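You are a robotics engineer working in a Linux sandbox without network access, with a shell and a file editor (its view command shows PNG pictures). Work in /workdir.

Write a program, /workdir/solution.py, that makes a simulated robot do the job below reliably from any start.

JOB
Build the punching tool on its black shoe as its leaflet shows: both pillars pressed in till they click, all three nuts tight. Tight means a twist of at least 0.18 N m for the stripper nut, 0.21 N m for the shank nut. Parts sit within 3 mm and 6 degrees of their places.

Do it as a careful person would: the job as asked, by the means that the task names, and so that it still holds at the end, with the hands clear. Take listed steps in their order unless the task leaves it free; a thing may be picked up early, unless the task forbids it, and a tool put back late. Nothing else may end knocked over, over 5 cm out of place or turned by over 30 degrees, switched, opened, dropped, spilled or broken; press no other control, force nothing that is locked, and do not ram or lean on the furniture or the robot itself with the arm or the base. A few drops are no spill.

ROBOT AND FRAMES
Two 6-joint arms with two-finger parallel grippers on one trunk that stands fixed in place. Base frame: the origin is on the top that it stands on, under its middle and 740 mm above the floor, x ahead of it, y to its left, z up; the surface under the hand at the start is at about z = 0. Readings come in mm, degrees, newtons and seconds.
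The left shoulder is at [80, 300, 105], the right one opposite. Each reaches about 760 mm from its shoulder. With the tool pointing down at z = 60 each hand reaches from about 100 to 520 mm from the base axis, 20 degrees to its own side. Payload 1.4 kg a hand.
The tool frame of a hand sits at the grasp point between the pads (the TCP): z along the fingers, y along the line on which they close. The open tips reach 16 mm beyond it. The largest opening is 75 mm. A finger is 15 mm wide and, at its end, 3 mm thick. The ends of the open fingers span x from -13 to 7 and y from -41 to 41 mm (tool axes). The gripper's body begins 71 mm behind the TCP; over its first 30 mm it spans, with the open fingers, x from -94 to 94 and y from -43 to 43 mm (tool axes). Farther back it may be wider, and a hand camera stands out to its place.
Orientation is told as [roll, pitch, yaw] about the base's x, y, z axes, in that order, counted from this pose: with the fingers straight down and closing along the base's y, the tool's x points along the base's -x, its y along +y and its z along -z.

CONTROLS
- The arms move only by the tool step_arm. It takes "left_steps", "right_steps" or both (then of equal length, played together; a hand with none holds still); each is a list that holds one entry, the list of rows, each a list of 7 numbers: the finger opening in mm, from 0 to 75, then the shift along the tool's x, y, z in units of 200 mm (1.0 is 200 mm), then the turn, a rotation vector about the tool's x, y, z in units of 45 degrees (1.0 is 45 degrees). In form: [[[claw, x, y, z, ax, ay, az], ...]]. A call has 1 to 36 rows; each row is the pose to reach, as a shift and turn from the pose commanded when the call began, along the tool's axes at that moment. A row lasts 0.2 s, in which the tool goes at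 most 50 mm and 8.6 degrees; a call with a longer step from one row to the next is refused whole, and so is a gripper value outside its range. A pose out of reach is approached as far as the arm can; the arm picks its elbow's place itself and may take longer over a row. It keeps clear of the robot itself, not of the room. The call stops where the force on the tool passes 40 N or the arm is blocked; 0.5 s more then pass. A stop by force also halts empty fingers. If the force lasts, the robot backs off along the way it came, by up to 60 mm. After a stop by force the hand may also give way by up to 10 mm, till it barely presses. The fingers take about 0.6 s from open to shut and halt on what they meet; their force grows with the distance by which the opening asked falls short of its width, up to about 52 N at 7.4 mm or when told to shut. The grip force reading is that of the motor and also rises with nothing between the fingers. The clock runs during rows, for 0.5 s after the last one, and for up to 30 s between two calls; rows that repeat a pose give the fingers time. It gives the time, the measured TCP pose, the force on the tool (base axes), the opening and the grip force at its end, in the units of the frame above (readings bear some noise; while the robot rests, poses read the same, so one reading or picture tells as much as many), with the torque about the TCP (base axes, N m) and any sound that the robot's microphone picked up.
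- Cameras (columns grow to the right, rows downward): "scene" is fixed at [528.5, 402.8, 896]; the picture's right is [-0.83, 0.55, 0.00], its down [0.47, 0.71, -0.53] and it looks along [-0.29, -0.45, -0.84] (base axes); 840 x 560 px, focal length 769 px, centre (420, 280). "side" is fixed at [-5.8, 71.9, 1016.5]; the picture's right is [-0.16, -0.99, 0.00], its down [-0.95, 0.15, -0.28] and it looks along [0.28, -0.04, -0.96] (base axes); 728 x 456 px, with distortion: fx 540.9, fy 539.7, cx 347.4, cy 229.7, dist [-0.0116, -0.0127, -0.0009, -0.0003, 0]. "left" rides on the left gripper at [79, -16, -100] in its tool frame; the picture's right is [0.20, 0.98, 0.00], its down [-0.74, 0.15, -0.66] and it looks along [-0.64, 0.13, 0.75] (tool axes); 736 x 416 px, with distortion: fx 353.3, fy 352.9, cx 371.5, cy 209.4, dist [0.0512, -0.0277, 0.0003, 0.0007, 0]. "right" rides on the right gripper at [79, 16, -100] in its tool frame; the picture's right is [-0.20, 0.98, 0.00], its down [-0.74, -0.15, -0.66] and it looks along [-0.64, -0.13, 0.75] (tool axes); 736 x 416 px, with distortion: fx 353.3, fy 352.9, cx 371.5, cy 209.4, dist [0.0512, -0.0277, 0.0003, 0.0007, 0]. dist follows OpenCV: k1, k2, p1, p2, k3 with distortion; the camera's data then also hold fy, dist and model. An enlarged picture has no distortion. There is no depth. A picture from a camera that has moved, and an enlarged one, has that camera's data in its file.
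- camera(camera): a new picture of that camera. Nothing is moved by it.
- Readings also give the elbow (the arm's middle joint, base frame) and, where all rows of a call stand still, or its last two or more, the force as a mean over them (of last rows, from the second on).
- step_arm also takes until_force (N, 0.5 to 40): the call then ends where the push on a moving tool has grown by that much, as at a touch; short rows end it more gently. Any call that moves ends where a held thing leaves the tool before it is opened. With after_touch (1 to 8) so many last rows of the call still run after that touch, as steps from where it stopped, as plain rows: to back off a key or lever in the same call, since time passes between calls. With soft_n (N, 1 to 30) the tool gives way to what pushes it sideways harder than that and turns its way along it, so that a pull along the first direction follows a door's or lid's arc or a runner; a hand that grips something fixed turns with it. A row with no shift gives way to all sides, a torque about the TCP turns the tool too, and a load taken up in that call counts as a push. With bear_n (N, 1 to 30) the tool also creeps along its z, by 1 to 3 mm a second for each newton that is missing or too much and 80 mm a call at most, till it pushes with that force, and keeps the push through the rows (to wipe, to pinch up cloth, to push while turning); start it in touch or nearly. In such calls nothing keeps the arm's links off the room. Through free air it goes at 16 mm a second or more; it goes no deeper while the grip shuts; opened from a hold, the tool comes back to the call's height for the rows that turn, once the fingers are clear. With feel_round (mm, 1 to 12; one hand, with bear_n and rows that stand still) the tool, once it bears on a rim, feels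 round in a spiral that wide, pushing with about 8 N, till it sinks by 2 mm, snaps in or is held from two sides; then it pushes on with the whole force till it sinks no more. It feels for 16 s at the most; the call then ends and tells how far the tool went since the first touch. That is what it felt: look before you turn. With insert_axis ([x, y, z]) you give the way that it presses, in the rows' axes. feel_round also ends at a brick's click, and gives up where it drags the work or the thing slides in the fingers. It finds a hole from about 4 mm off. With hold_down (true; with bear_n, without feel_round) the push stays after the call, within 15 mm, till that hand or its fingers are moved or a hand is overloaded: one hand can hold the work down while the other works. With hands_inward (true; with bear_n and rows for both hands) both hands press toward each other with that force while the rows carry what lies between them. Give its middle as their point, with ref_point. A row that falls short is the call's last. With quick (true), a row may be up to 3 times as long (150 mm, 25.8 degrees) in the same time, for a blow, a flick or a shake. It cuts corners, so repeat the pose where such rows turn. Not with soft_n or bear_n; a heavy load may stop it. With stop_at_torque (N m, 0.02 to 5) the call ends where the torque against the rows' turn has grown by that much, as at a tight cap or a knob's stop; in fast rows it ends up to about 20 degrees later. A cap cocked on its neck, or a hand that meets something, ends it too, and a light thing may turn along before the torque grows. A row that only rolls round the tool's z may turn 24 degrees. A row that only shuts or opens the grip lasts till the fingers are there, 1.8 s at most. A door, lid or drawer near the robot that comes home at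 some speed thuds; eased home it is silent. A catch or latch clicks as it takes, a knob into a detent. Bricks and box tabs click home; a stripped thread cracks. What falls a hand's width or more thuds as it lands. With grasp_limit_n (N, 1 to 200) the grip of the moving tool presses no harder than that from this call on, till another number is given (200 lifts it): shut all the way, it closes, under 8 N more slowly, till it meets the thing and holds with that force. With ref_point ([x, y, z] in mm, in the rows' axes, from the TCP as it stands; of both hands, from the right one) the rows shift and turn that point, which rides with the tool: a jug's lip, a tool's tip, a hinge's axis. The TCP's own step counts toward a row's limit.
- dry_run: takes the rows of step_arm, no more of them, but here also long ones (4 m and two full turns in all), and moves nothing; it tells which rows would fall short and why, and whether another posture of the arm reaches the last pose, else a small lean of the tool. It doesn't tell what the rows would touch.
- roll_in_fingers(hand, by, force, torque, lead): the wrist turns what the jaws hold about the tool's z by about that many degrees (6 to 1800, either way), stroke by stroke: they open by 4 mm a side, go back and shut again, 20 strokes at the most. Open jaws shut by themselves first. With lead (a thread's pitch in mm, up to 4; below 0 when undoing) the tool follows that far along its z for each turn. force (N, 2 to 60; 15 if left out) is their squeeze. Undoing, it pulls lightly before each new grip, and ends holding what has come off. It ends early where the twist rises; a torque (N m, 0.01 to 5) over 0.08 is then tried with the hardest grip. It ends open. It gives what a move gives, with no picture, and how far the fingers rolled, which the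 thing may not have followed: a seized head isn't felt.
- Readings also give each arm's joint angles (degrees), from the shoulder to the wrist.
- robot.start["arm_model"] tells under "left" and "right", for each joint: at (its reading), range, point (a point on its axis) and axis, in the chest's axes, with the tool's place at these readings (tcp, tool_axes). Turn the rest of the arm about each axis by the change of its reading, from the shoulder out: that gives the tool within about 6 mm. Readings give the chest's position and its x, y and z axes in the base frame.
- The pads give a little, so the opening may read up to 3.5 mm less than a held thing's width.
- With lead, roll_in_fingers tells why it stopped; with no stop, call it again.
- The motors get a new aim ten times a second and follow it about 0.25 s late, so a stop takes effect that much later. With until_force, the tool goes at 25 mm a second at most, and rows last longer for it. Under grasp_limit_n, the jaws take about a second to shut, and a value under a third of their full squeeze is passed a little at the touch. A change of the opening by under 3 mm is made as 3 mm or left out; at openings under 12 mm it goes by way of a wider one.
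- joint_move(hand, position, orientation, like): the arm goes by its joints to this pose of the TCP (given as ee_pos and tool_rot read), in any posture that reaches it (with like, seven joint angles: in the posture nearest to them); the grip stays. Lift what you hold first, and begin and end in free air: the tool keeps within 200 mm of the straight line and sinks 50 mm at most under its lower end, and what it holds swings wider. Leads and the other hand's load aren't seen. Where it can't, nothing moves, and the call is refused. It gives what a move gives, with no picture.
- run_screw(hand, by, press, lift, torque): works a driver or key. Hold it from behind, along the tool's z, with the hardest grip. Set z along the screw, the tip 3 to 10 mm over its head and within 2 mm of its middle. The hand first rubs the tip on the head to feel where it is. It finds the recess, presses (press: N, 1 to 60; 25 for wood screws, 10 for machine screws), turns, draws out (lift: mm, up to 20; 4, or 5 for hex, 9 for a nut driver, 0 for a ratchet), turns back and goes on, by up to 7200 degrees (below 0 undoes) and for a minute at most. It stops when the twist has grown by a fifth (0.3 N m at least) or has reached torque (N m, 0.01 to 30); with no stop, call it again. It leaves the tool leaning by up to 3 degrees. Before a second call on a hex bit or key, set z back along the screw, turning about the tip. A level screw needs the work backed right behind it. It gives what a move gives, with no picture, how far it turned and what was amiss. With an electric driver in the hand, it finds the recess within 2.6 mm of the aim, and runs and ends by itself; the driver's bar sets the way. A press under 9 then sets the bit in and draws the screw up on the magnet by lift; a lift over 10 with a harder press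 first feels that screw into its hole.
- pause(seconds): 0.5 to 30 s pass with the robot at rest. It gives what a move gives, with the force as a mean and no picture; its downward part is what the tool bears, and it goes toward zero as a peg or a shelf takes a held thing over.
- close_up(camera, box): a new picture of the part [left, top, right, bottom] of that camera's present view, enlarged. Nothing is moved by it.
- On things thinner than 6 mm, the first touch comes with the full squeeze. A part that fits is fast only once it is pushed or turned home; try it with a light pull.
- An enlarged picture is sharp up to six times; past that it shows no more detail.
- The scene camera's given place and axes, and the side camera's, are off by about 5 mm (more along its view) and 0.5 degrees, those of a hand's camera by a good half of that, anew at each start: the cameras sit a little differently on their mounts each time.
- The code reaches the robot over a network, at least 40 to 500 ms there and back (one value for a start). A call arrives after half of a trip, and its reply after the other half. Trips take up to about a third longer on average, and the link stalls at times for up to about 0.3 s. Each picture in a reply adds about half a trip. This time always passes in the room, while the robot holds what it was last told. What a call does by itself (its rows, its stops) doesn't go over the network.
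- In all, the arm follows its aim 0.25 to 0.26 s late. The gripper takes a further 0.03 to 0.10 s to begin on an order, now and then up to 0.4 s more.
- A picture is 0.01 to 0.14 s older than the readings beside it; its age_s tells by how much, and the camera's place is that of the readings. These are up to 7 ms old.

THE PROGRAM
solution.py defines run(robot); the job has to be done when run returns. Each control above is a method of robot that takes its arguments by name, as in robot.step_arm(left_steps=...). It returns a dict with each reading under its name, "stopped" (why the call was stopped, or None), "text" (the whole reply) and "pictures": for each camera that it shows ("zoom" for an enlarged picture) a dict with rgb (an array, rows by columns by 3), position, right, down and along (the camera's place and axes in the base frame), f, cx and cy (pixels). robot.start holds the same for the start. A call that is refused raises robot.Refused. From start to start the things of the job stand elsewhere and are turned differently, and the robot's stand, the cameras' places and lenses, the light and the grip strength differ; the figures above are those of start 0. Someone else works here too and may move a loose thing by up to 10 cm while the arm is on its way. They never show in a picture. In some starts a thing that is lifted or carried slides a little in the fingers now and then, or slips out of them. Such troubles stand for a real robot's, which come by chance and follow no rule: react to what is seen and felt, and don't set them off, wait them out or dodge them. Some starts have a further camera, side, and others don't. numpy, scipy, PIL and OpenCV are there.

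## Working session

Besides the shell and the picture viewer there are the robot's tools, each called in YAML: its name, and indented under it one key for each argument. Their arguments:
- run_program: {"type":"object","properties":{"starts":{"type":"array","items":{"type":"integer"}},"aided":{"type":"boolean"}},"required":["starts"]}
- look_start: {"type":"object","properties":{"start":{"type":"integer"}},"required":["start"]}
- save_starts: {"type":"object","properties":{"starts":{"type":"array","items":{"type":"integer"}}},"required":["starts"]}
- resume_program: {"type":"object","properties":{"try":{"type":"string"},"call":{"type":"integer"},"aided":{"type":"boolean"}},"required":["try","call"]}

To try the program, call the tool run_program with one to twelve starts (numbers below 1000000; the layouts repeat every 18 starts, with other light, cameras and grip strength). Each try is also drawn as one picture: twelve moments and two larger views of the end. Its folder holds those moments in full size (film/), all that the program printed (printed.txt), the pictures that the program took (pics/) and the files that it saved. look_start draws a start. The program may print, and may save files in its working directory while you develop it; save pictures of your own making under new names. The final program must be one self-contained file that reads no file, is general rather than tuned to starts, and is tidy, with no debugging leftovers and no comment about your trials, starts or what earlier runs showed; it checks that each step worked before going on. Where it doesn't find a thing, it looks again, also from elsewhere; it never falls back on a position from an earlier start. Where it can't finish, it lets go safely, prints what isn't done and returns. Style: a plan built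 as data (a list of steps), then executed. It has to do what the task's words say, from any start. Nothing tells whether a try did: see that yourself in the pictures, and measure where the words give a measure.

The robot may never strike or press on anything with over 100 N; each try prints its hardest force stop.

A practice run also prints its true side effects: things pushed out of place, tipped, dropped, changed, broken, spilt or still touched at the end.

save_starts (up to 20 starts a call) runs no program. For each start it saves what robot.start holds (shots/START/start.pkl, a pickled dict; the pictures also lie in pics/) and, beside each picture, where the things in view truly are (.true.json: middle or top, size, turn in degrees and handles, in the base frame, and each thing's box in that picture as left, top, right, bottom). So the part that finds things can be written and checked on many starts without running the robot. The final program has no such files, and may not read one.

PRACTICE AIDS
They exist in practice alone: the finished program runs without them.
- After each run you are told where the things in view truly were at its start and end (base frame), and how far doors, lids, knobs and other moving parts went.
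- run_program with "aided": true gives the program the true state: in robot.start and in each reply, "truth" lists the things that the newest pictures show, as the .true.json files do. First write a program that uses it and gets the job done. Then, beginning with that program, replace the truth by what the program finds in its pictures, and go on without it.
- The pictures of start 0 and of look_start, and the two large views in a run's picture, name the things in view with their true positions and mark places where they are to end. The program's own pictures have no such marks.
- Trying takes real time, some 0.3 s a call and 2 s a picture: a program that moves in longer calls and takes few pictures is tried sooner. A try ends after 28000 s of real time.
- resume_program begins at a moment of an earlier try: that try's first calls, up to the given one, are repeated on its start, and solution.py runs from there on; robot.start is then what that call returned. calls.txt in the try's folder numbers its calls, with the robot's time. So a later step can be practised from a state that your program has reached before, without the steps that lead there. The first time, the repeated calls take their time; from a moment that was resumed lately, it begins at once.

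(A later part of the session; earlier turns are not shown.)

View /workdir/pics/leaf.png

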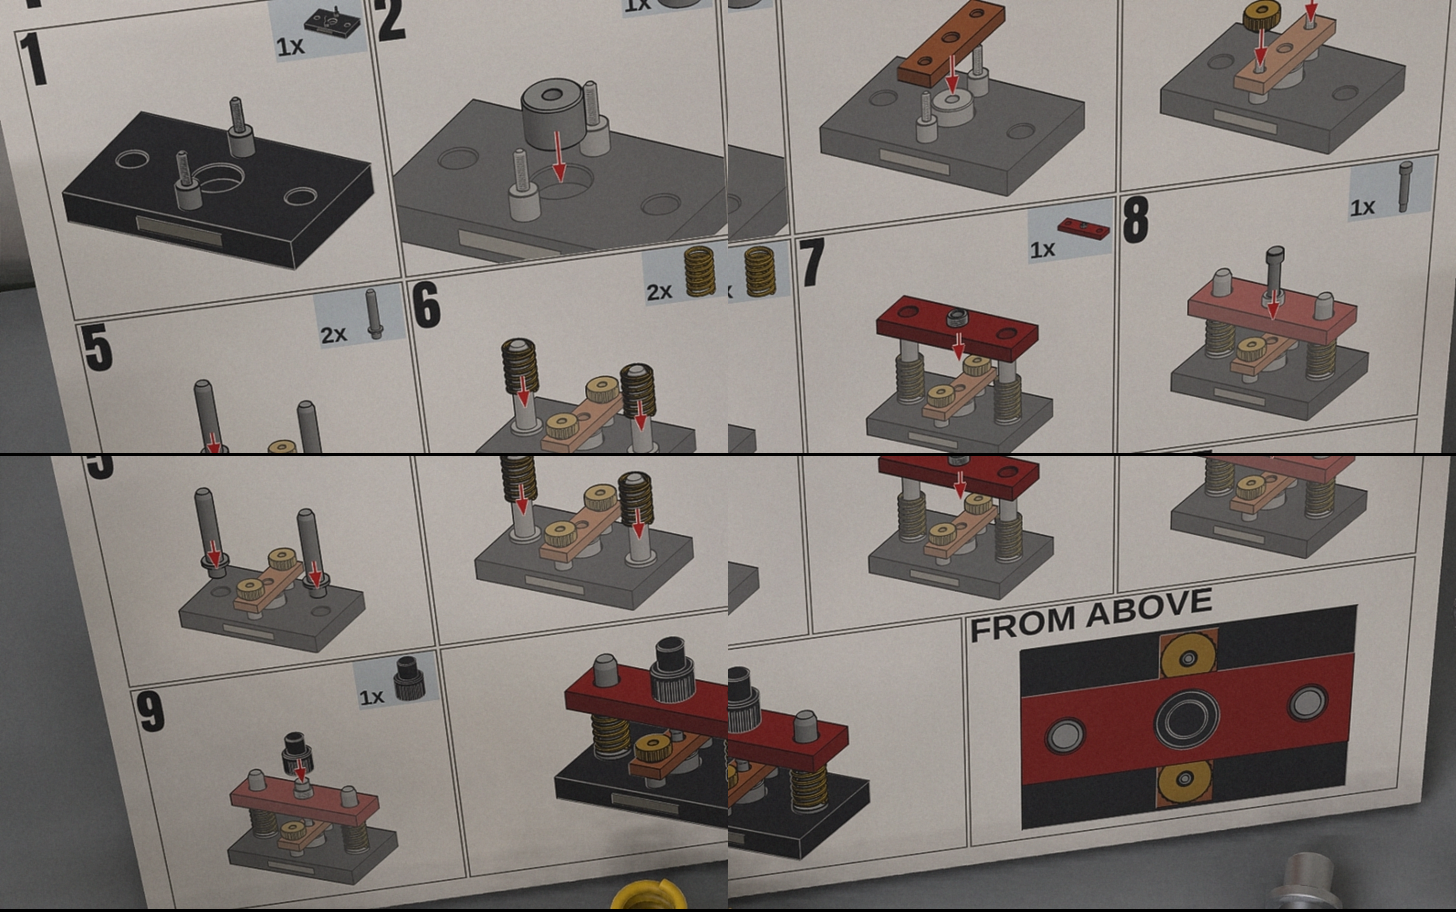

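View /workdir/pics/scenes0.png

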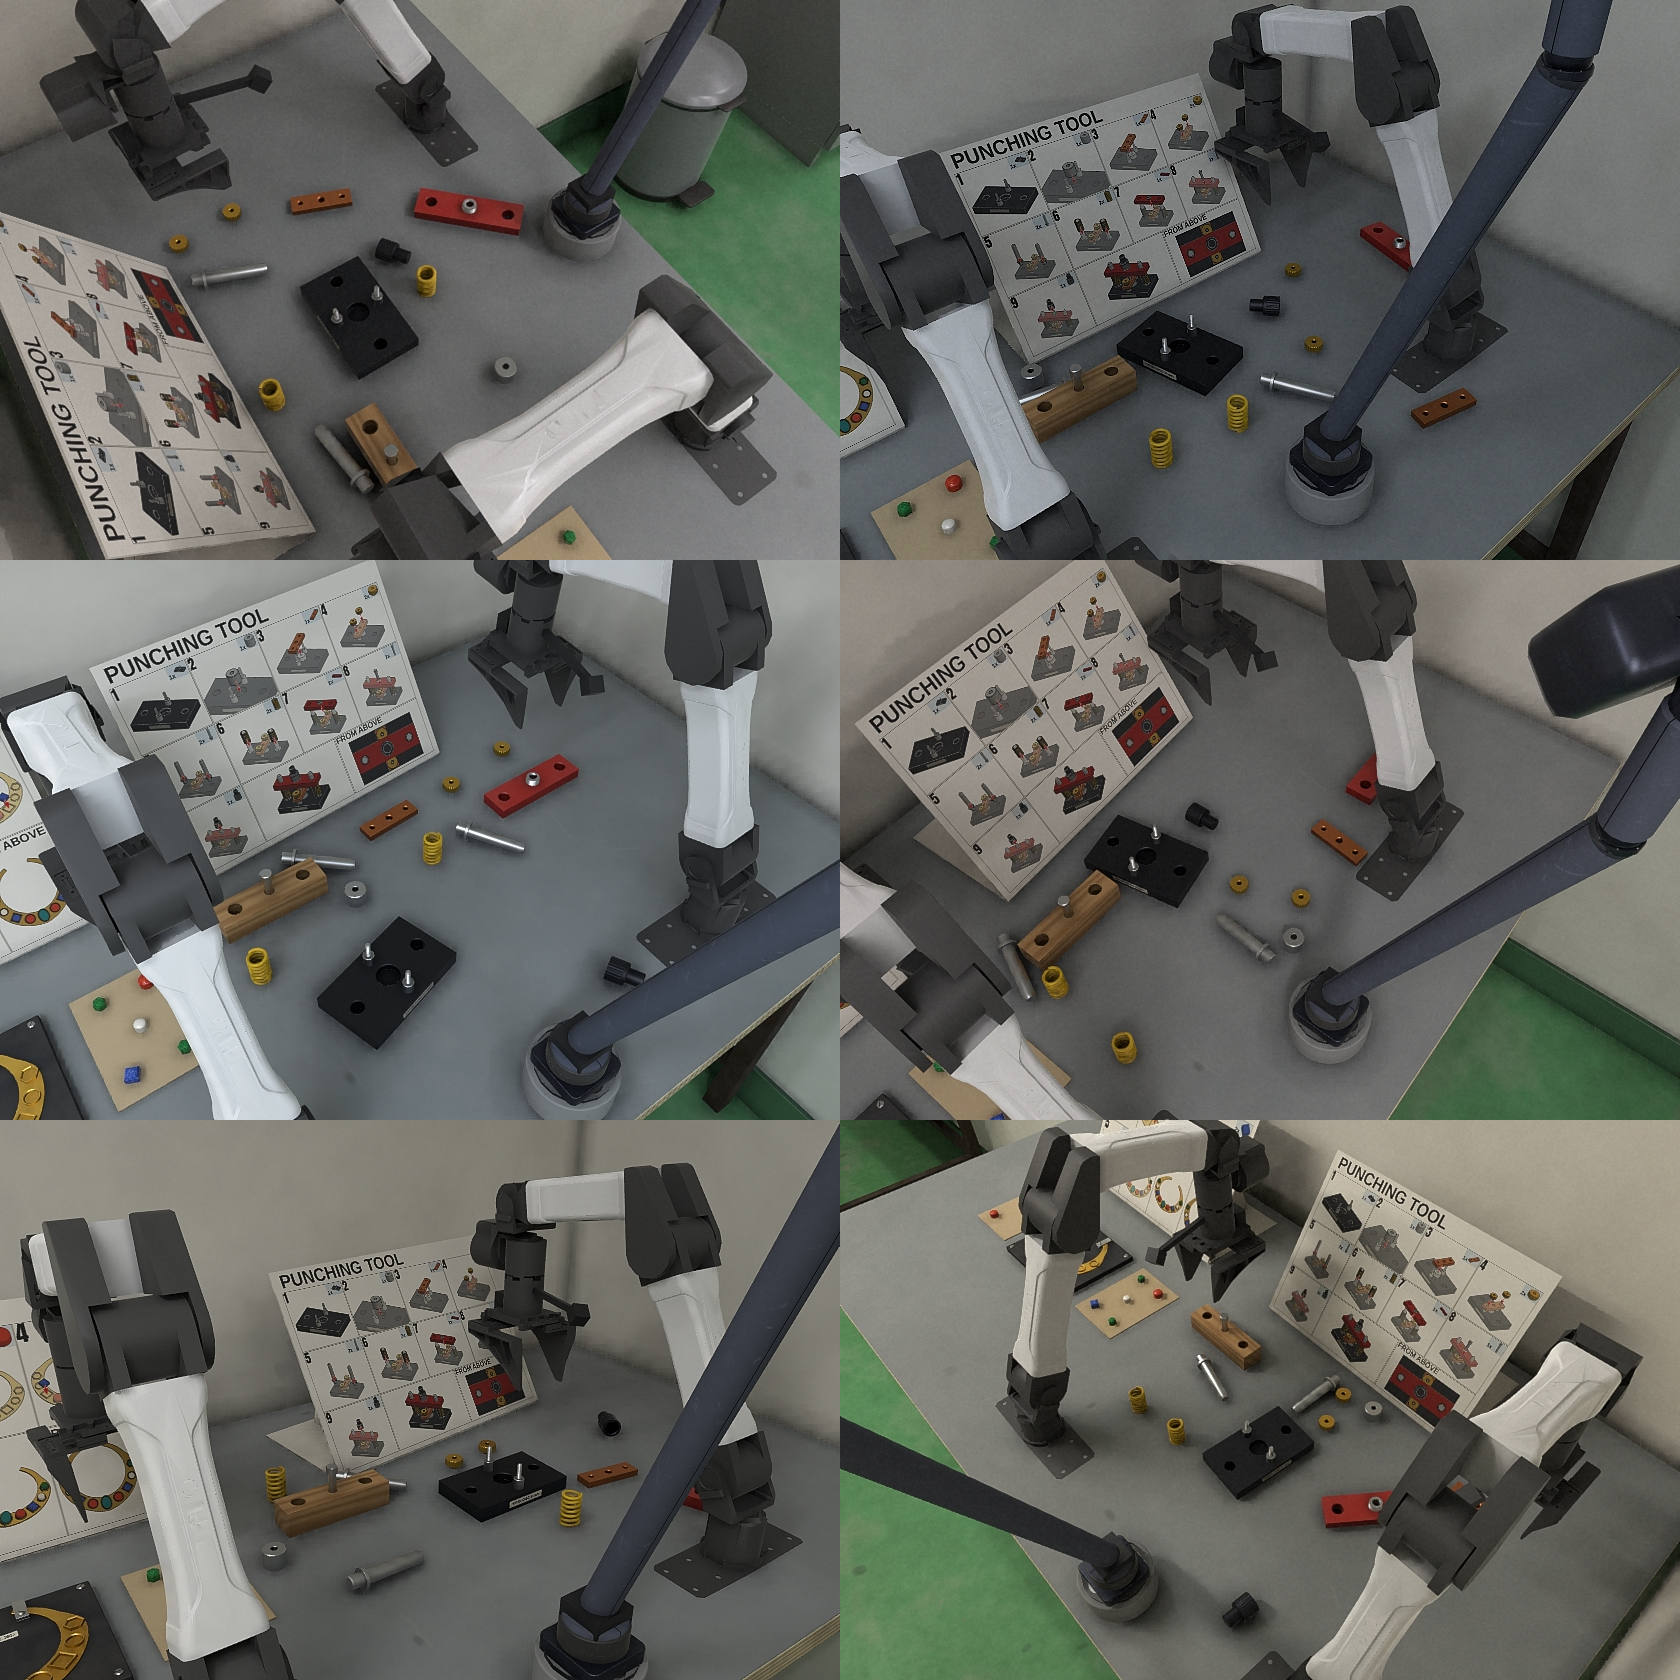

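View /workdir/pics/scenes1.png

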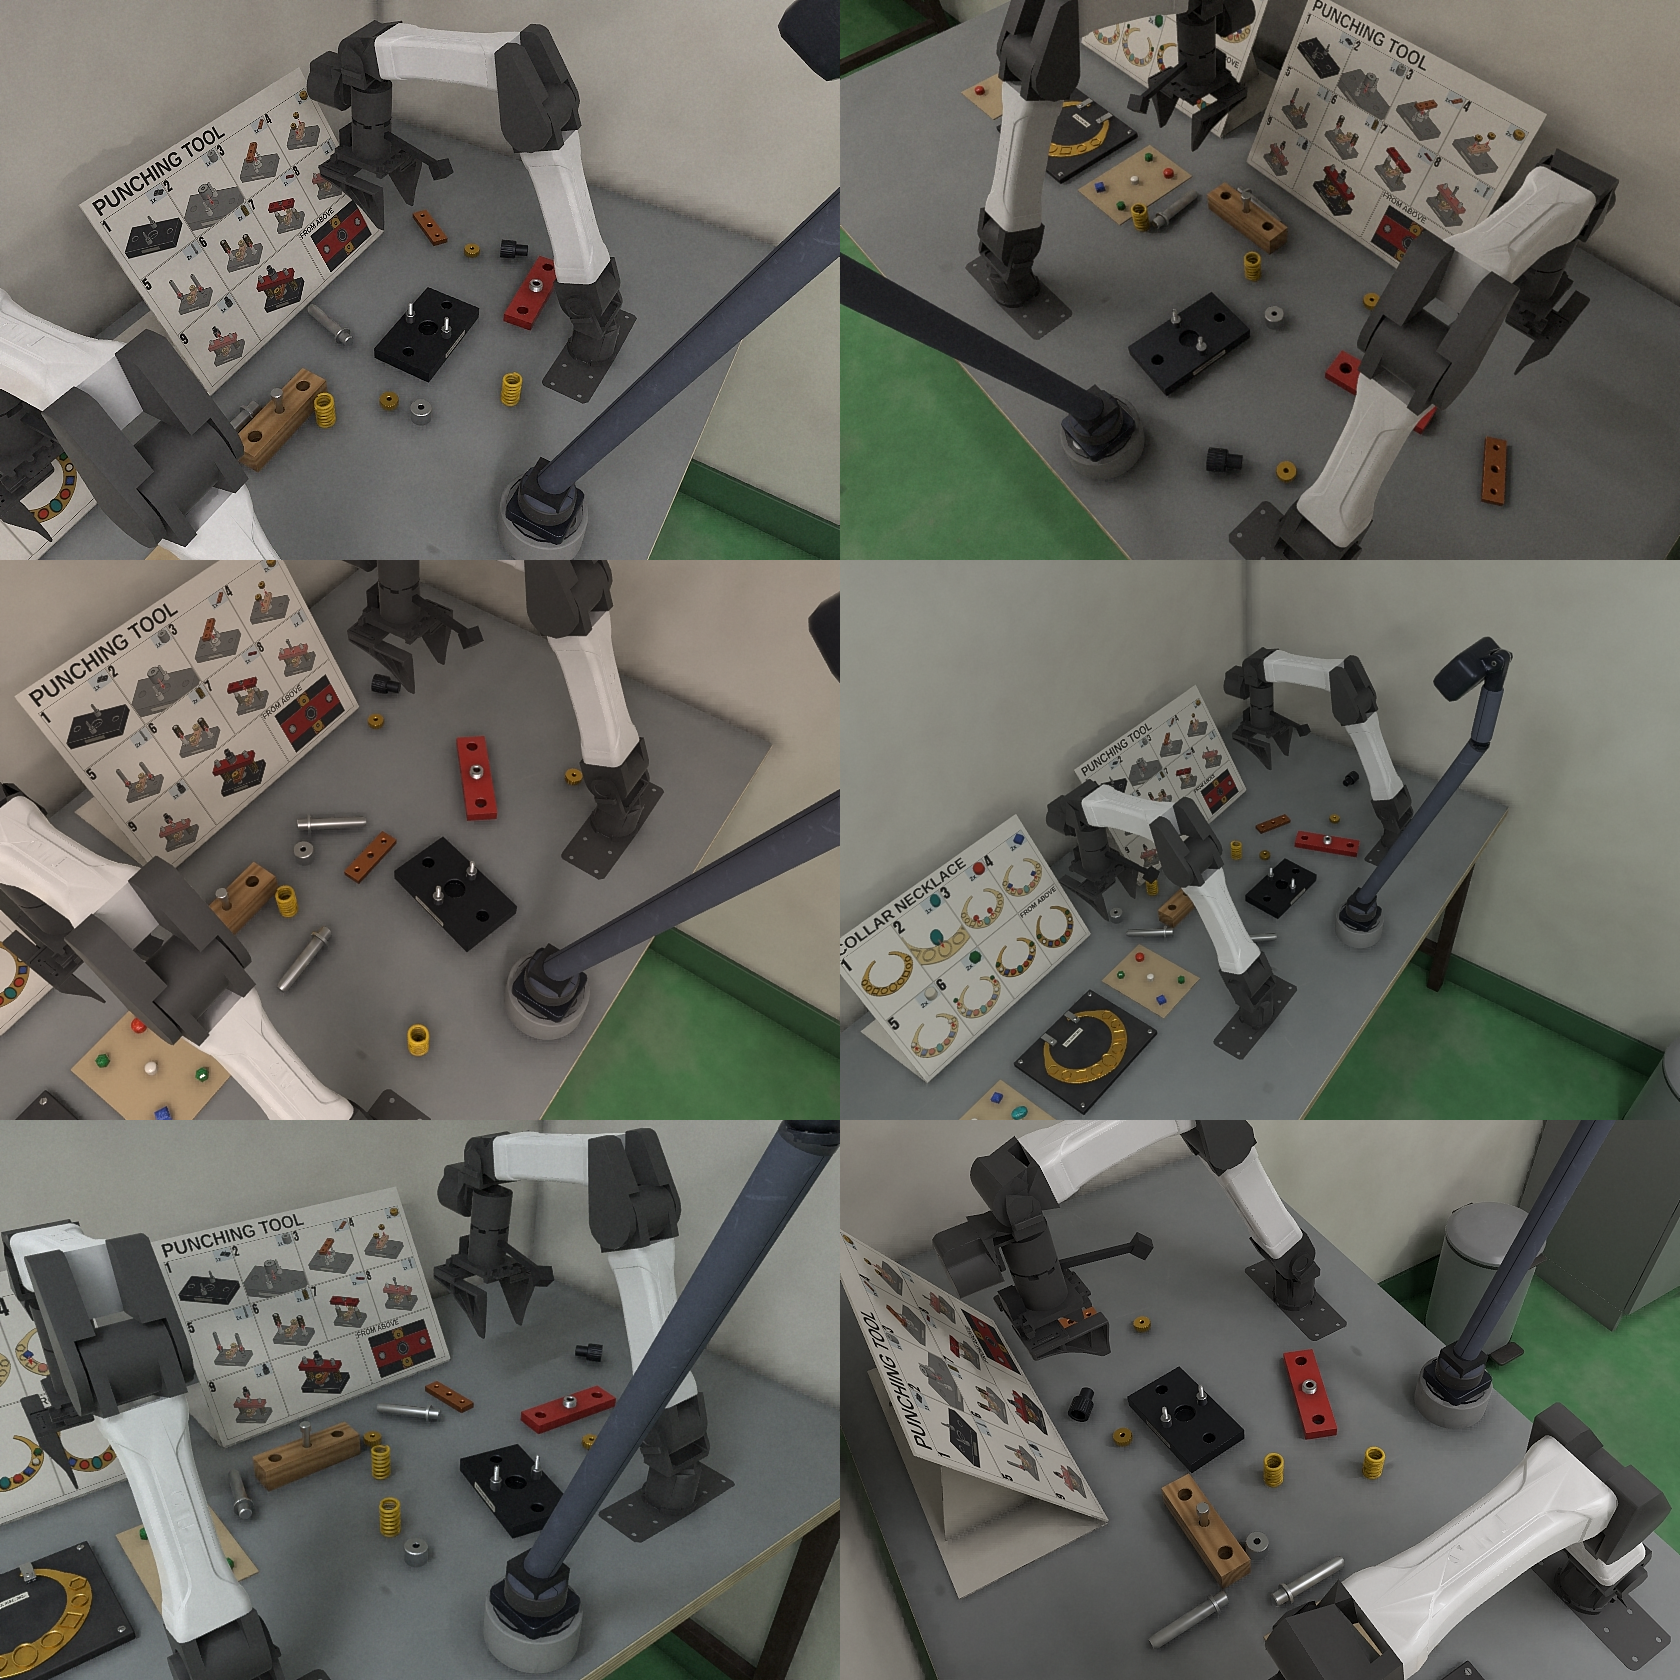

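View /workdir/pics/scenes2.png

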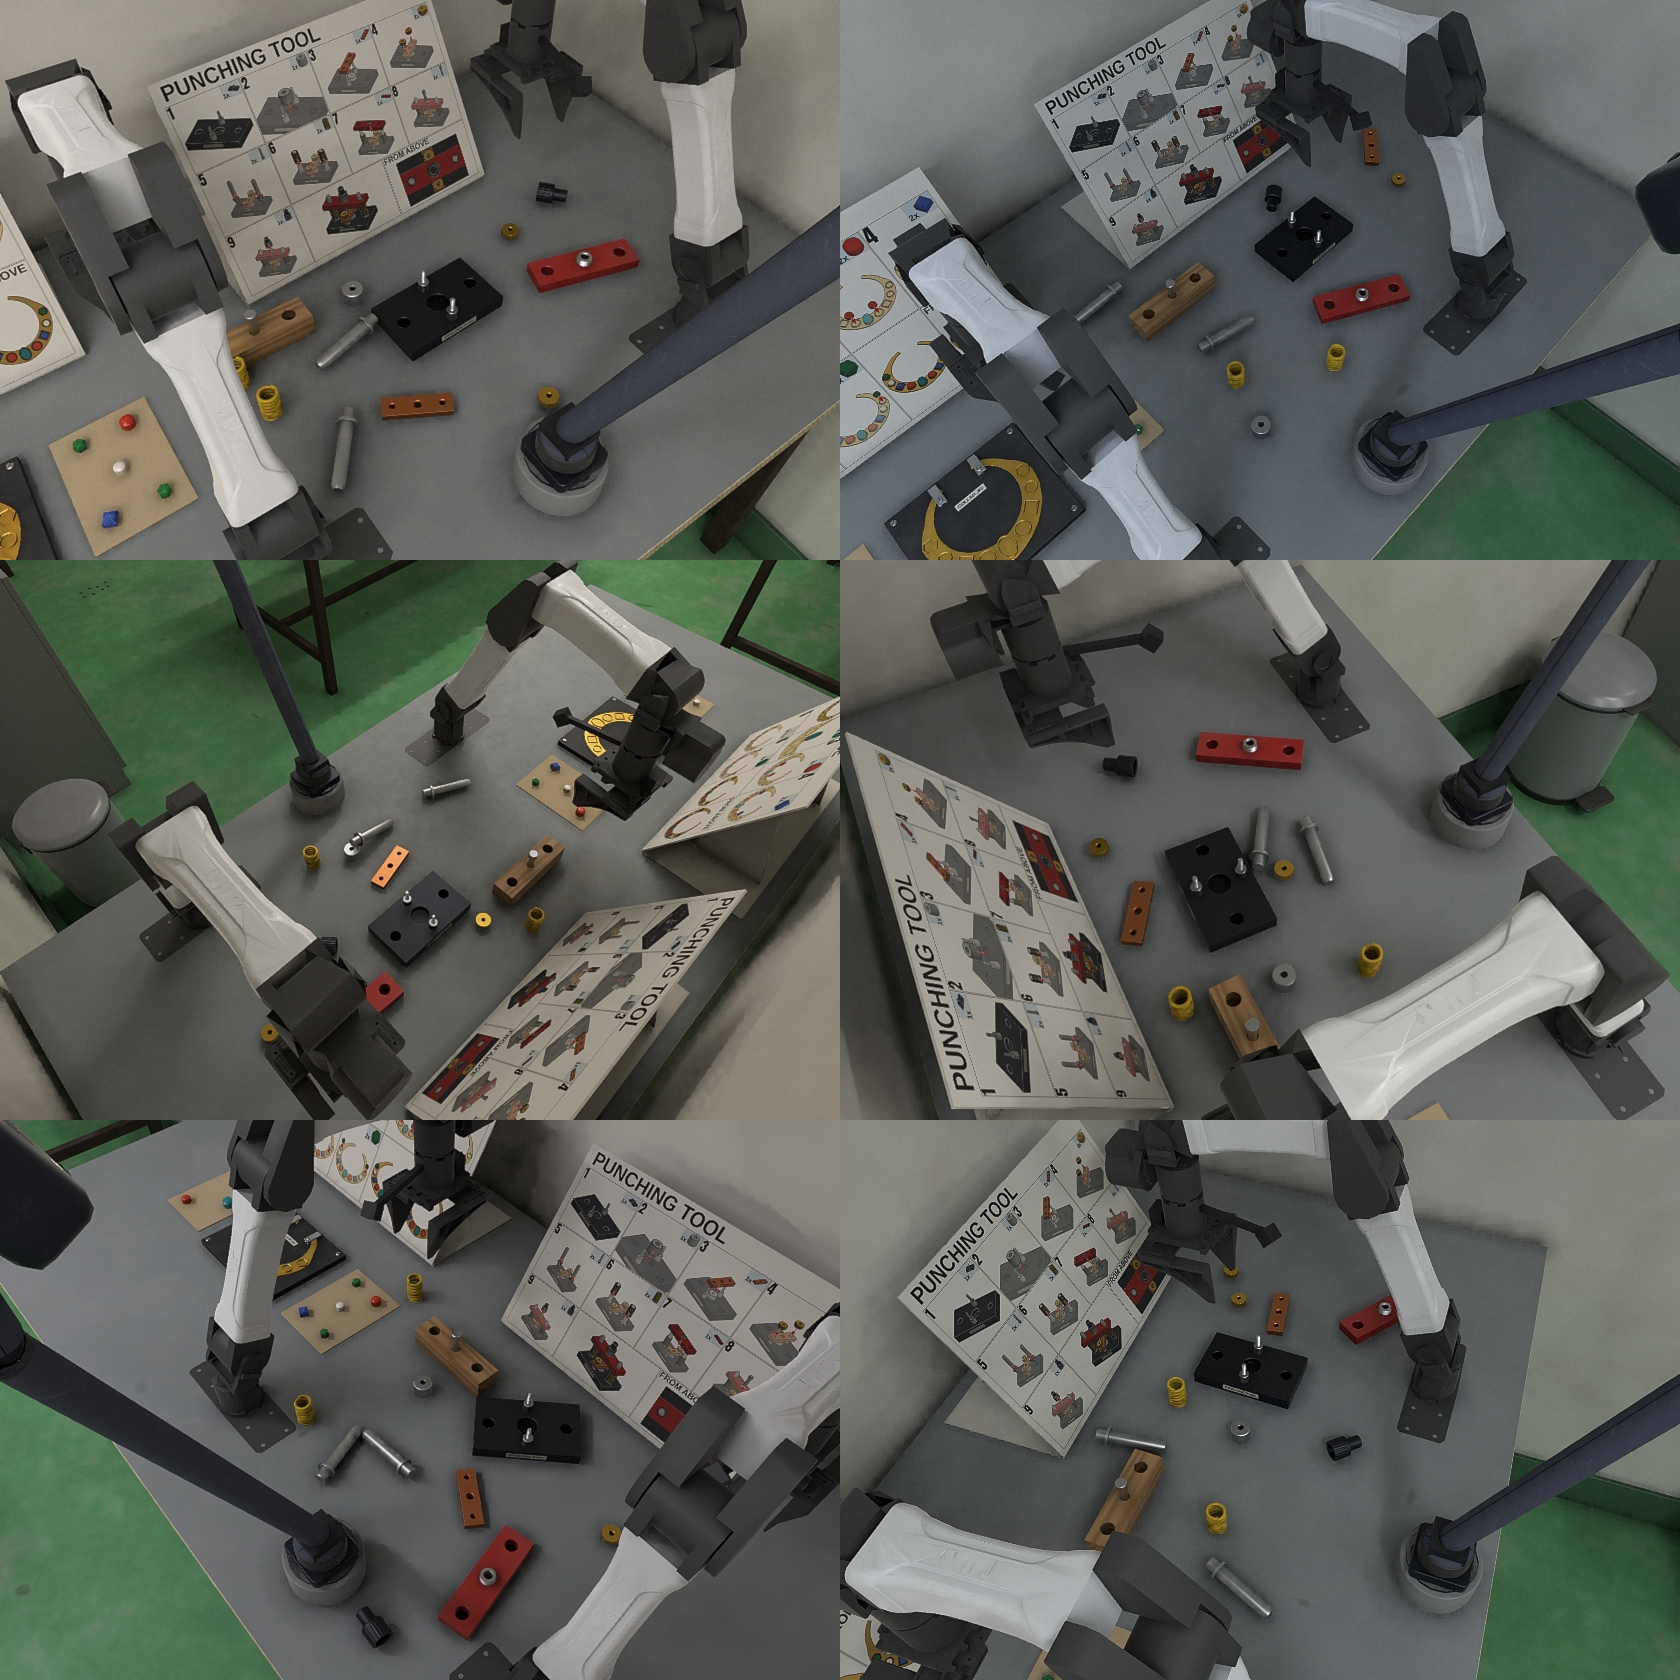

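```bash
cd /workdir; python3 -c "
import pickle,sys,numpy as np,scipy,cv2
print(sys.version,np.__version__,scipy.__version__,cv2.__version__)
for i in range(18):
    s=pickle.load(open(f'shots/{i}/start.pkl','rb'))
    p=s['pictures']
    print(i,p['side']['position'],p['side']['along'],p['side']['f'],p['side']['rgb'].shape,p['left']['f'],p['left']['cx'],p['left']['cy'],p['left']['rgb'].shape,p['right']['f'],s['chest position'],s['arm_model']['left']['point'][0],s['arm_model']['right']['point'][0])
print(p['left'].keys(), p['left']['dist'],p['right']['dist'])
"; pip list 2>/dev/null; which gcc g++ cc
cat > solution.py <<'EOF'
import pickle,os,sys
import numpy as np
def run(robot):
    print(os.getcwd(), os.listdir('.'), os.path.exists('/workdir/shots'), os.cpu_count())
    def zoom(cam,P,half):
        p=robot.start['pictures'][cam]
        d=np.array(P)-p['position']; z=d@p['along']
        u=p['cx']+p['f']*(d@p['right'])/z; v=p['cy']+p['f']*(d@p['down'])/z
        h=half*p['f']/z
        robot.close_up(camera=cam,box=[int(max(0,u-1.5*h)),int(max(0,v-h)),int(u+1.5*h),int(v+h)])
    zoom('scene',[397,-297,210],140)
    for k in range(2):
        r=robot.step_arm(right_steps=[[[75 if k==0 else 0,0,0,0,0,0,(i+1)/6] for i in range(6)]])
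        print(r['text'], list(r['pictures']))
        zoom('scene',[397,-297,210],140)
EOF
```

```text
3.13.15 (main, Aug  5 2026, 12:25:43) [GCC 15.3.0] 2.3.5 1.16.1 4.12.0
0 [  -5.8   71.9 1016.5] [ 0.2774 -0.0441 -0.9597] 540.9 (456, 728, 3) 353.3 371.5 209.4 (416, 736, 3) 353.3 [0.0, 0.1, 105.0] [60.0, 300.0, -40.9] [60.0, -300.0, -40.9]
1 [-248.4   -7.1 1373.2] [ 0.3225 -0.057  -0.9448] 624.7 (456, 728, 3) 353.3 371.5 209.4 (416, 736, 3) 353.3 [0.0, 0.1, 105.1] [60.0, 300.0, -40.9] [60.0, -300.0, -40.9]
2 [ -38.5    8.6 1350.4] [ 0.2281 -0.0118 -0.9736] 624.7 (456, 728, 3) 353.3 371.5 209.4 (416, 736, 3) 353.3 [-0.1, -0.1, 105.0] [60.0, 300.0, -40.9] [60.0, -300.0, -40.9]
3 [  12.  -238.4 1062. ] [ 0.218   0.1614 -0.9625] 554.9 (456, 728, 3) 353.3 371.5 209.4 (416, 736, 3) 353.3 [0.1, -0.1, 105.1] [60.0, 300.0, -40.9] [60.0, -300.0, -40.9]
4 [ 345.  -179.9 1050.2] [-0.0507  0.106  -0.9931] 461.8 (456, 728, 3) 353.3 371.5 209.4 (416, 736, 3) 353.3 [-0.1, -0.1, 105.0] [60.0, 300.0, -40.9] [60.0, -300.0, -40.9]
5 [ -70.   139.9 1316.6] [ 0.3035 -0.0874 -0.9488] 624.7 (456, 728, 3) 353.3 371.5 209.4 (416, 736, 3) 353.3 [0.1, 0.1, 105.2] [60.0, 300.0, -40.9] [60.0, -300.0, -40.9]
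6 [ 377.9  221.9 1035.6] [-0.1326 -0.3158 -0.9395] 624.7 (456, 728, 3) 353.3 371.5 209.4 (416, 736, 3) 353.3 [0.1, 0.0, 105.0] [60.0, 300.0, -40.9] [60.0, -300.0, -40.9]
7 [-22.7 152.  994.7] [ 0.2965 -0.1334 -0.9457] 543.1 (456, 728, 3) 353.3 371.5 209.4 (416, 736, 3) 353.3 [-0.0, -0.0, 104.9] [60.0, 300.0, -40.9] [60.0, -300.0, -40.9]
8 [-158.9  -22.2 1375.7] [ 0.3438  0.0124 -0.939 ] 624.7 (456, 728, 3) 353.3 371.5 209.4 (416, 736, 3) 353.3 [0.0, -0.0, 105.1] [60.0, 300.0, -40.9] [60.0, -300.0, -40.9]
9 [   5.5 -196.7 1055. ] [ 0.2812  0.1884 -0.941 ] 617.4 (456, 728, 3) 353.3 371.5 209.4 (416, 736, 3) 353.3 [0.0, -0.1, 105.1] [60.0, 300.0, -40.9] [60.0, -300.0, -40.9]
10 [ -93.7 -159.3 1052.9] [ 0.3324  0.0384 -0.9423] 587.6 (456, 728, 3) 353.3 371.5 209.4 (416, 736, 3) 353.3 [-0.0, -0.1, 105.0] [60.0, 300.0, -40.9] [60.0, -300.0, -40.9]
11 [-191.7  580.   499.1] [ 0.6021 -0.6984 -0.387 ] 624.7 (456, 728, 3) 353.3 371.5 209.4 (416, 736, 3) 353.3 [0.1, 0.1, 105.0] [60.0, 300.0, -40.9] [60.0, -300.0, -40.9]
12 [-121.9  -24.2 1336.6] [ 0.2479  0.0114 -0.9687] 624.7 (456, 728, 3) 353.3 371.5 209.4 (416, 736, 3) 353.3 [-0.2, -0.0, 104.9] [60.0, 300.0, -40.9] [60.0, -300.0, -40.9]
13 [ 219.9 -288.6 1098. ] [ 0.0307  0.1506 -0.9881] 445.2 (456, 728, 3) 353.3 371.5 209.4 (416, 736, 3) 353.3 [-0.1, 0.1, 105.0] [60.0, 300.0, -40.9] [60.0, -300.0, -40.9]
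14 [  8.6 -58.1 986.3] [ 0.2249  0.0631 -0.9723] 477.2 (456, 728, 3) 353.3 371.5 209.4 (416, 736, 3) 353.3 [-0.1, 0.2, 105.1] [60.0, 300.0, -40.9] [60.0, -300.0, -40.9]
15 [-45.1 -13.7 971.3] [ 0.3138  0.0096 -0.9494] 557.4 (456, 728, 3) 353.3 371.5 209.4 (416, 736, 3) 353.3 [0.0, 0.1, 105.1] [60.0, 300.0, -40.9] [60.0, -300.0, -40.9]
16 [ -89.7  119.8 1347.3] [ 0.2257 -0.0466 -0.9731] 624.7 (456, 728, 3) 353.3 371.5 209.4 (416, 736, 3) 353.3 [0.1, 0.1, 105.2] [60.0, 300.0, -40.9] [60.0, -300.0, -40.9]
17 [ -83.6 -273.5 1335.3] [ 0.2765  0.1094 -0.9548] 624.7 (456, 728, 3) 353.3 371.5 209.4 (416, 736, 3) 353.3 [-0.0, 0.1, 105.3] [60.0, 300.0, -40.9] [60.0, -300.0, -40.9]
dict_keys(['position', 'right', 'down', 'along', 'f', 'cx', 'cy', 'fy', 'dist', 'model', 'age_s', 'rgb']) [ 0.0512 -0.0277  0.0003  0.0007  0.    ] [ 0.0512 -0.0277  0.0003  0.0007  0.    ]which: no gcc in (/usr/local/sbin:/usr/local/bin:/usr/sbin:/usr/bin:/sbin:/bin)
which: no g++ in (/usr/local/sbin:/usr/local/bin:/usr/sbin:/usr/bin:/sbin:/bin)
which: no cc in (/usr/local/sbin:/usr/local/bin:/usr/sbin:/usr/bin:/sbin:/bin)
```

run_program:
  starts: [4]

```text
start 4: the program ran to its end; ended at 4 s after 5 calls; force stops 0; side effects: none; picture: runs/003_start4/film.png
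truly, at the start (base frame, mm): die shoe middle [324.0, -172.0, 28.0], turned -89.0 degrees; die spring middle [473.0, 90.0, 22.0], turned -54.0 degrees; die spring middle [215.0, -190.0, 22.0], turned -120.0 degrees; round die middle [341.0, 153.0, 11.0], turned 73.0 degrees; stripper bar middle [270.0, -318.0, 5.0], turned 172.0 degrees; punch plate middle [176.0, -421.0, 13.0], turned -69.0 degrees; round punch middle [400.0, 45.0, 37.0], turned -90.0 degrees; guide pillar middle [431.0, -28.0, 11.0], turned -144.0 degrees; stripper nut middle [417.0, -160.0, 7.0], turned -113.0 degrees; guide pillar middle [249.0, 60.0, 11.0], turned -86.0 degrees; stripper nut middle [425.0, -227.0, 7.0], turned 93.0 degrees; shank nut middle [378.0, -431.0, 15.0], turned 151.0 degrees; hexagon stone middle [386.0, 278.0, 9.0], turned -76.0 degrees; round stone middle [384.0, 222.0, 10.0], turned -90.0 degrees; small round stone middle [332.0, 250.0, 9.0], turned -90.0 degrees; square stone middle [280.0, 280.0, 9.0], turned -70.0 degrees
truly, at the end (base frame, mm): die shoe middle [324.0, -172.0, 28.0], turned -89.0 degrees; die spring middle [473.0, 90.0, 22.0], turned -54.0 degrees; die spring middle [215.0, -190.0, 22.0], turned -120.0 degrees; round die middle [341.0, 153.0, 11.0], turned 73.0 degrees; stripper bar middle [270.0, -318.0, 5.0], turned 172.0 degrees; punch plate middle [176.0, -421.0, 13.0], turned -69.0 degrees; round punch middle [400.0, 45.0, 37.0], turned -90.0 degrees; guide pillar middle [431.0, -28.0, 11.0], turned -144.0 degrees; stripper nut middle [417.0, -160.0, 7.0], turned -113.0 degrees; guide pillar middle [249.0, 60.0, 11.0], turned -86.0 degrees; stripper nut middle [425.0, -227.0, 7.0], turned 93.0 degrees; shank nut middle [378.0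, -431.0, 15.0], turned 151.0 degrees; hexagon stone middle [386.0, 278.0, 9.0], turned -76.0 degrees; round stone middle [384.0, 222.0, 10.0], turned -90.0 degrees; small round stone middle [332.0, 250.0, 9.0], turned -90.0 degrees; square stone middle [280.0, 280.0, 9.0], turned -70.0 degrees
/workdir/runs/003_start4 ['.link', 'solution.py', 'printed.txt', 'pics'] True 2
time_s: 1.9
left_ee_pos: [397.7, 295.8, 109.2]
left_tool_rot: [-0.3, 1.3, -0.1]
left_force: [-0.2, 0.5, 0.3]
left_ft_torque: [0.01, 0.0, 0.01]
left_width: 75.1
left_grip_force: 0.0
left_joint angles: [0.5, 25.8, 0.0, 76.6, 78.9, 89.7, 0.4]
left_elbow: [194.8, 299.0, 342.9]
right_ee_pos: [397.1, -294.9, 115.4]
right_tool_rot: [-1.6, 2.0, -44.4]
right_force: [3.5, -0.9, 0.0]
right_ft_torque: [0.01, 0.01, 0.04]
right_width: 75.1
right_grip_force: 0.1
right_joint angles: [-4.1, 24.2, 0.0, 77.8, 80.6, 89.9, 40.3]
right_elbow: [188.0, -309.1, 346.1]
right joints allow a turn about the tool's z of: [70.0, -170.0]
chest position: [-0.1, -0.1, 105.0]
chest axes: [[1.0, 0.0, 0.0], [0.0, 1.0, 0.0], [0.0, 0.0, 1.0]] []
time_s: 4.0
left_ee_pos: [397.7, 296.0, 109.2]
left_tool_rot: [-0.3, 1.3, 0.0]
left_force: [0.0, -0.7, 0.6]
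left_ft_torque: [0.0, -0.01, -0.02]
left_width: 75.1
left_grip_force: 0.0
left_joint angles: [0.4, 25.8, 0.0, 76.6, 78.9, 89.7, 0.4]
left_elbow: [194.8, 299.0, 342.9]
right_ee_pos: [397.5, -295.0, 116.1]
right_tool_rot: [-2.5, 0.2, -89.4]
right_force: [5.1, -2.0, 2.2]
right_ft_torque: [0.04, 0.09, -0.02]
right_width: 0.0
right_grip_force: 35.7
right_joint angles: [-6.5, 17.2, 0.0, 86.8, 78.5, 90.1, 82.9]
right_elbow: [158.1, -311.0, 357.0]
right joints allow a turn about the tool's z of: [30.0, -210.0]
chest position: [-0.1, -0.1, 105.0]
chest axes: [[1.0, 0.0, 0.0], [0.0, 1.0, 0.0], [0.0, 0.0, 1.0]] []
```

```bash
cd /workdir; cat > mont.py <<'EOF'
import sys
from PIL import Image, ImageDraw
import numpy as np
def mont(files,out,cols=2,w=None,gamma=1.0):
    ims=[Image.open(f).convert('RGB') if isinstance(f,str) else Image.fromarray(f) for f in files]
    if w: ims=[m.resize((w,int(m.height*w/m.width))) for m in ims]
    W=max(m.width for m in ims);H=max(m.height for m in ims)
    o=Image.new('RGB',(W*cols,H*((len(ims)+cols-1)//cols)))
    for i,m in enumerate(ims):
        if gamma!=1: m=Image.fromarray((255*(np.array(m)/255.)**gamma).astype('uint8'))
        if isinstance(files[i],str): ImageDraw.Draw(m).text((3,3),files[i].split('/')[-1],fill=(255,255,0))
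        o.paste(m,((i%cols)*W,(i//cols)*H))
    o.save(out)
if __name__=='__main__':
    mont(sys.argv[4:],'/workdir/pics/m.png',int(sys.argv[1]),int(sys.argv[2]) or None,float(sys.argv[3]))
EOF
python3 mont.py 3 600 0.55 runs/003_start4/pics/*zoom.png
```

```text
(no output)
```

View /workdir/pics/m.png

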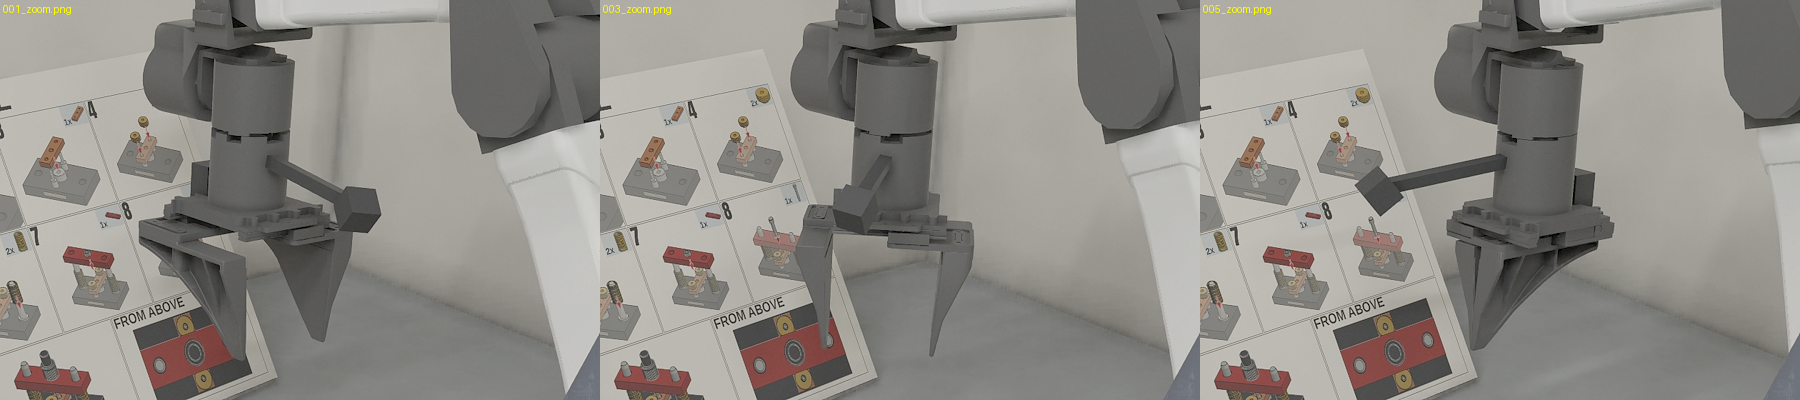

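```bash
mkdir -p /workdir/dev && cd /workdir/dev && cat > kin.py <<'EOF'
import numpy as np
from scipy.spatial.transform import Rotation as Rot
R0=np.diag([-1.,1,-1])
def Rx(a): c,s=np.cos(a),np.sin(a); return np.array([[1,0,0],[0,c,-s],[0,s,c]])
def Ry(a): c,s=np.cos(a),np.sin(a); return np.array([[c,0,s],[0,1,0],[-s,0,c]])
def Rz(a): c,s=np.cos(a),np.sin(a); return np.array([[c,-s,0],[s,c,0],[0,0,1]])
def T(R=np.eye(3),p=(0,0,0)):
    M=np.eye(4);M[:3,:3]=R;M[:3,3]=p;return M
def rpy2R(r):
    r=np.radians(r);return Rz(r[2])@Ry(r[1])@Rx(r[0])@R0
def R2rpy(R): return Rot.from_matrix(R@R0).as_euler('xyz',degrees=True)
BASE={'left':np.array([60,300,105.]),'right':np.array([60,-300,105.])}
L1=264.;FA,FB=245.,60.;L4=74.;L5=166.;OFF=44.
def q_of(hand,j):
    j=np.array(j,float);q=np.array([j[0],j[1],j[3],j[4],j[5]-90,j[6]])
    if hand=='left': q=q*[-1,1,1,1,-1,-1]
    return np.radians(q)
def frames(hand,q,P=None):
    l1,fa,fb,l4,l5,off=P if P is not None else (L1,FA,FB,L4,L5,OFF)
    A=T(Rz(q[0]),BASE[hand]);B=A@T(Ry(q[1]),(20,0,0));C=B@T(Ry(q[2]),(0,0,l1));D=C@T(Ry(q[3]),(-fb,0,fa))
    E=D@T(Rx(q[4]),(0,0,l4));F=E@T(Rz(q[5]));G=F@T(np.eye(3),(off,0,l5))
    return A,B,C,D,E,F,G
def fk(hand,q,P=None): return frames(hand,q,P)[-1]
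def ik(hand,M):
    R=M[:3,:3];W=M[:3,3]-R@np.array([OFF,0,L5])-BASE[hand]
    q1=np.arctan2(W[1],W[0]);Q=Rz(-q1)@R
    s=np.arctan2(Q[0,2],Q[2,2])%(2*np.pi);q5=-np.arcsin(np.clip(Q[1,2],-1,1));q6=np.arctan2(Q[1,0],Q[1,1])
    r=np.hypot(W[0],W[1])-20-L4*np.sin(s);z=W[2]-L4*np.cos(s)
    L2=np.hypot(FA,FB);c=(r*r+z*z-L1**2-L2**2)/(2*L1*L2)
    if abs(c)>1: return None
    e=np.arccos(c);q2=np.arctan2(r,z)-np.arctan2(L2*np.sin(e),L1+L2*c);q3=e+np.arctan2(FB,FA)
    return np.array([q1,q2,q3,s-q2-q3,q5,q6])
def read(r,hand): return T(rpy2R(r[hand+'_tool_rot']),r[hand+'_ee_pos'])
EOF
python3 - <<'EOF'
from kin import *
import pickle
from scipy.optimize import least_squares
D=[]
for i in range(18):
    s=pickle.load(open(f'../shots/{i}/start.pkl','rb'))
    for h in('left','right'):
        m=s['arm_model'][h];q=q_of(h,m['at']);F=frames(h,q)
        pts=np.array(m['point'])+[0,0,105]
        if i<3:print(h,np.round(F[2][:3,3]-pts[3],1),np.round(F[3][:3,3]-pts[4],1),np.round(np.linalg.inv(F[3])@[*pts[5],1],1),np.round(np.linalg.inv(F[5])@[*pts[6],1],1),np.round(np.linalg.inv(F[5])@[*(np.array(m['tcp'])+[0,0,105]),1],1),np.round(R2rpy(F[6][:3,:3])-s[h+'_tool_rot'],2))
        c=s['pictures'][h];C=T(np.array([c['right'],c['down'],c['along']]).T,c['position'])
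        if i<2:print((np.linalg.inv(T(np.array(m['tool_axes']).T,np.array(m['tcp'])+[0,0,105]))@C).round(4))
EOF
```

```text
left [ 0.  0. -0.] [-0.  0. -0.] [-39.5   0.   73.9   1. ] [ 0.  -0.  35.2  1. ] [ 44.    0.  166.2   1. ] [0.01 0.   0.01]
[[ 2.02600e-01 -7.38900e-01 -6.42500e-01  7.90462e+01]
 [ 9.79300e-01  1.52600e-01  1.33100e-01 -1.69114e+01]
 [-3.00000e-04 -6.56200e-01  7.54600e-01 -9.91452e+01]
 [ 0.00000e+00  0.00000e+00  0.00000e+00  1.00000e+00]]
right [-0. -0. -0.] [ 0.  0. -0.] [-39.4   0.   74.    1. ] [-0.  -0.  35.3  1. ] [ 44.   -0.  166.3   1. ] [0.04 0.01 0.01]
[[-2.03100e-01 -7.38700e-01 -6.42700e-01  7.78551e+01]
 [ 9.79200e-01 -1.53300e-01 -1.33200e-01  1.61529e+01]
 [-3.00000e-04 -6.56300e-01  7.54500e-01 -9.95872e+01]
 [ 0.00000e+00  0.00000e+00  0.00000e+00  1.00000e+00]]
left [-0.  -0.  -0.1] [ 0.  -0.  -0.1] [-39.5  -0.   74.    1. ] [ 0.  -0.1 35.3  1. ] [ 4.390e+01 -1.000e-01  1.662e+02  1.000e+00] [-0.03 -0.03 -0.04]
[[ 2.05100e-01 -7.37800e-01 -6.43000e-01  7.93186e+01]
 [ 9.78700e-01  1.54300e-01  1.35300e-01 -1.68703e+01]
 [-6.00000e-04 -6.57100e-01  7.53800e-01 -9.92405e+01]
 [ 0.00000e+00  0.00000e+00  0.00000e+00  1.00000e+00]]
right [ 0.  -0.1 -0. ] [ 0.  -0.  -0.1] [-39.4  -0.   74.    1. ] [ 0.   0.  35.2  1. ] [ 44.1   0.  166.3   1. ] [-0.02 -0.01 -0.01]
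[[-2.00400e-01 -7.38600e-01 -6.43500e-01  7.77317e+01]
 [ 9.79700e-01 -1.51600e-01 -1.31300e-01  1.60490e+01]
 [-5.00000e-04 -6.56700e-01  7.54100e-01 -9.96413e+01]
 [ 0.00000e+00  0.00000e+00  0.00000e+00  1.00000e+00]]
left [ 0.   0.  -0.1] [ 0.   0.1 -0. ] [-39.5  -0.1  73.9   1. ] [ 0.  -0.  35.3  1. ] [ 44.    0.  166.2   1. ] [-0.    0.01  0.  ]
right [ 0.  -0.1  0. ] [ 0. -0. -0.] [-39.5  -0.   74.    1. ] [-0.   0.  35.3  1. ] [ 44.    0.  166.2   1. ] [ 0.05 -0.01 -0.03]
```

```bash
cd /workdir/dev && sed -i 's/L5=166\./L5=166.25/' kin.py && cat > x0.py <<'EOF'
from kin import *
import pickle
LO=np.radians([-148,-88,2,-88,-88,-118]);HI=np.radians([173,118,175,88,88,118])
class Arm:
    def __init__(s,robot,hand):
        s.robot=robot;s.hand=hand;s.w=75;s.log=[];s.r=robot.start;s.cmd=read(robot.start,hand)
    def note(s,r,kind):
        s.r=r
        q=q_of(s.hand,r[s.hand+'_joint angles']);qc=ik(s.hand,s.cmd);M=read(r,s.hand)
        print(kind,s.hand,'t',r['time_s'],'q',np.degrees(q).round(1),'err',np.degrees(ik(s.hand,M)-qc).round(2),'dp',(M[:3,3]-s.cmd[:3,3]).round(1),'F',r[s.hand+'_force'],r['stopped'],r.get('sound',''))
        s.log.append(dict(kind=kind,cmd=s.cmd.copy(),r={k:v for k,v in r.items() if k!='pictures'}))
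        return r
    def jm(s,M):
        r=s.robot.joint_move(hand=s.hand,position=M[:3,3].tolist(),orientation=R2rpy(M[:3,:3]).tolist());s.cmd=M.copy();return s.note(r,'jm')
    def go(s,M,w=None,step=25,rot=6,hold=1,**kw):
        if w is not None:s.w=w
        D=np.linalg.inv(s.cmd)@M;rv=Rot.from_matrix(D[:3,:3]).as_rotvec(degrees=True)
        n=int(max(1,np.ceil(np.linalg.norm(D[:3,3])/step),np.ceil(np.linalg.norm(rv)/rot)))
        rows=[[s.w,*(D[:3,3]*min(1,(i+1)/n)/200),*(rv*min(1,(i+1)/n)/45)] for i in range(n+hold)]
        r=s.robot.step_arm(**{s.hand+'_steps':[[list(map(float,x)) for x in rows]]},**kw);s.cmd=M.copy();return s.note(r,'go')
def ok(hand,M,m=3):
    q=ik(hand,M);return q is not None and (q>LO+np.radians(m)).all() and (q<HI-np.radians(m)).all() and q[2]>np.radians(30)
CAM={'left':T(np.array([[.2026,-.7389,-.6425],[.9793,.1526,.1331],[0,-.6562,.7546]]),(79,-16,-100)),'right':T(np.array([[-.2026,-.7389,-.6425],[.9793,-.1526,-.1331],[0,-.6562,.7546]]),(79,16,-100))}
EOF
cat > ../solution.py <<'EOF'
import sys;sys.path.insert(0,'/workdir/dev')
from x0 import *
def run(robot):
    rng=np.random.default_rng(0);out=[]
    shoe=np.array([t['centre'] for t in robot.start['truth'] if t['name']=='die shoe'][0])
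    for hand in('right','left'):
        a=Arm(robot,hand);home=T(R0,(380,300 if hand=='left' else -300,130))
        r=a.jm(T(rpy2R([0,-10,0]),home[:3,3]));print(r['text'])
        n=0
        while n<14:
            az=np.arctan2(shoe[1]-BASE[hand][1],shoe[0]-60)
            R=Rz(az)@Ry(np.radians(rng.uniform(-45,25)))@Rx(np.radians(rng.uniform(-25,25)))@Rz(np.radians(rng.uniform(-100,100)))@R0
            C=T(R)@CAM[hand];d=rng.uniform(200,300)
            view=C[:3,2]-0.25*C[:3,1];view/=np.linalg.norm(view)
            p=shoe-view*d-C[:3,3];M=T(R,p)
            if not ok(hand,M) or p[2]<125 or p[0]>400 or view[2]>-0.7: continue
            n+=1
            a.go(M,rot=8,step=40,hold=2)
            c=robot.camera(camera=hand)
            out.append(dict(hand=hand,cmd=M,r=a.r,c=c))
            if n==1: print(c['text'],c.keys())
            if n in(2,5):
                for k in range(6): a.go(T(p=(0,0,1.))@a.cmd)
                for k in range(10): a.go(T(p=(0,0,-1.))@a.cmd)
                for k in range(8): a.go(T(p=(1.,0,0))@a.cmd)
                for k in range(12): a.go(T(p=(-1.,0,0))@a.cmd)
                a.note(robot.pause(seconds=3),'pause')
        a.go(T(rpy2R([0,-10,0]),home[:3,3]),rot=8,step=40)
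        pickle.dump(a.log,open(hand+'.log','wb'))
    pickle.dump((robot.start,out),open('out.pkl','wb'))
EOF
```

```text
(no output)
```

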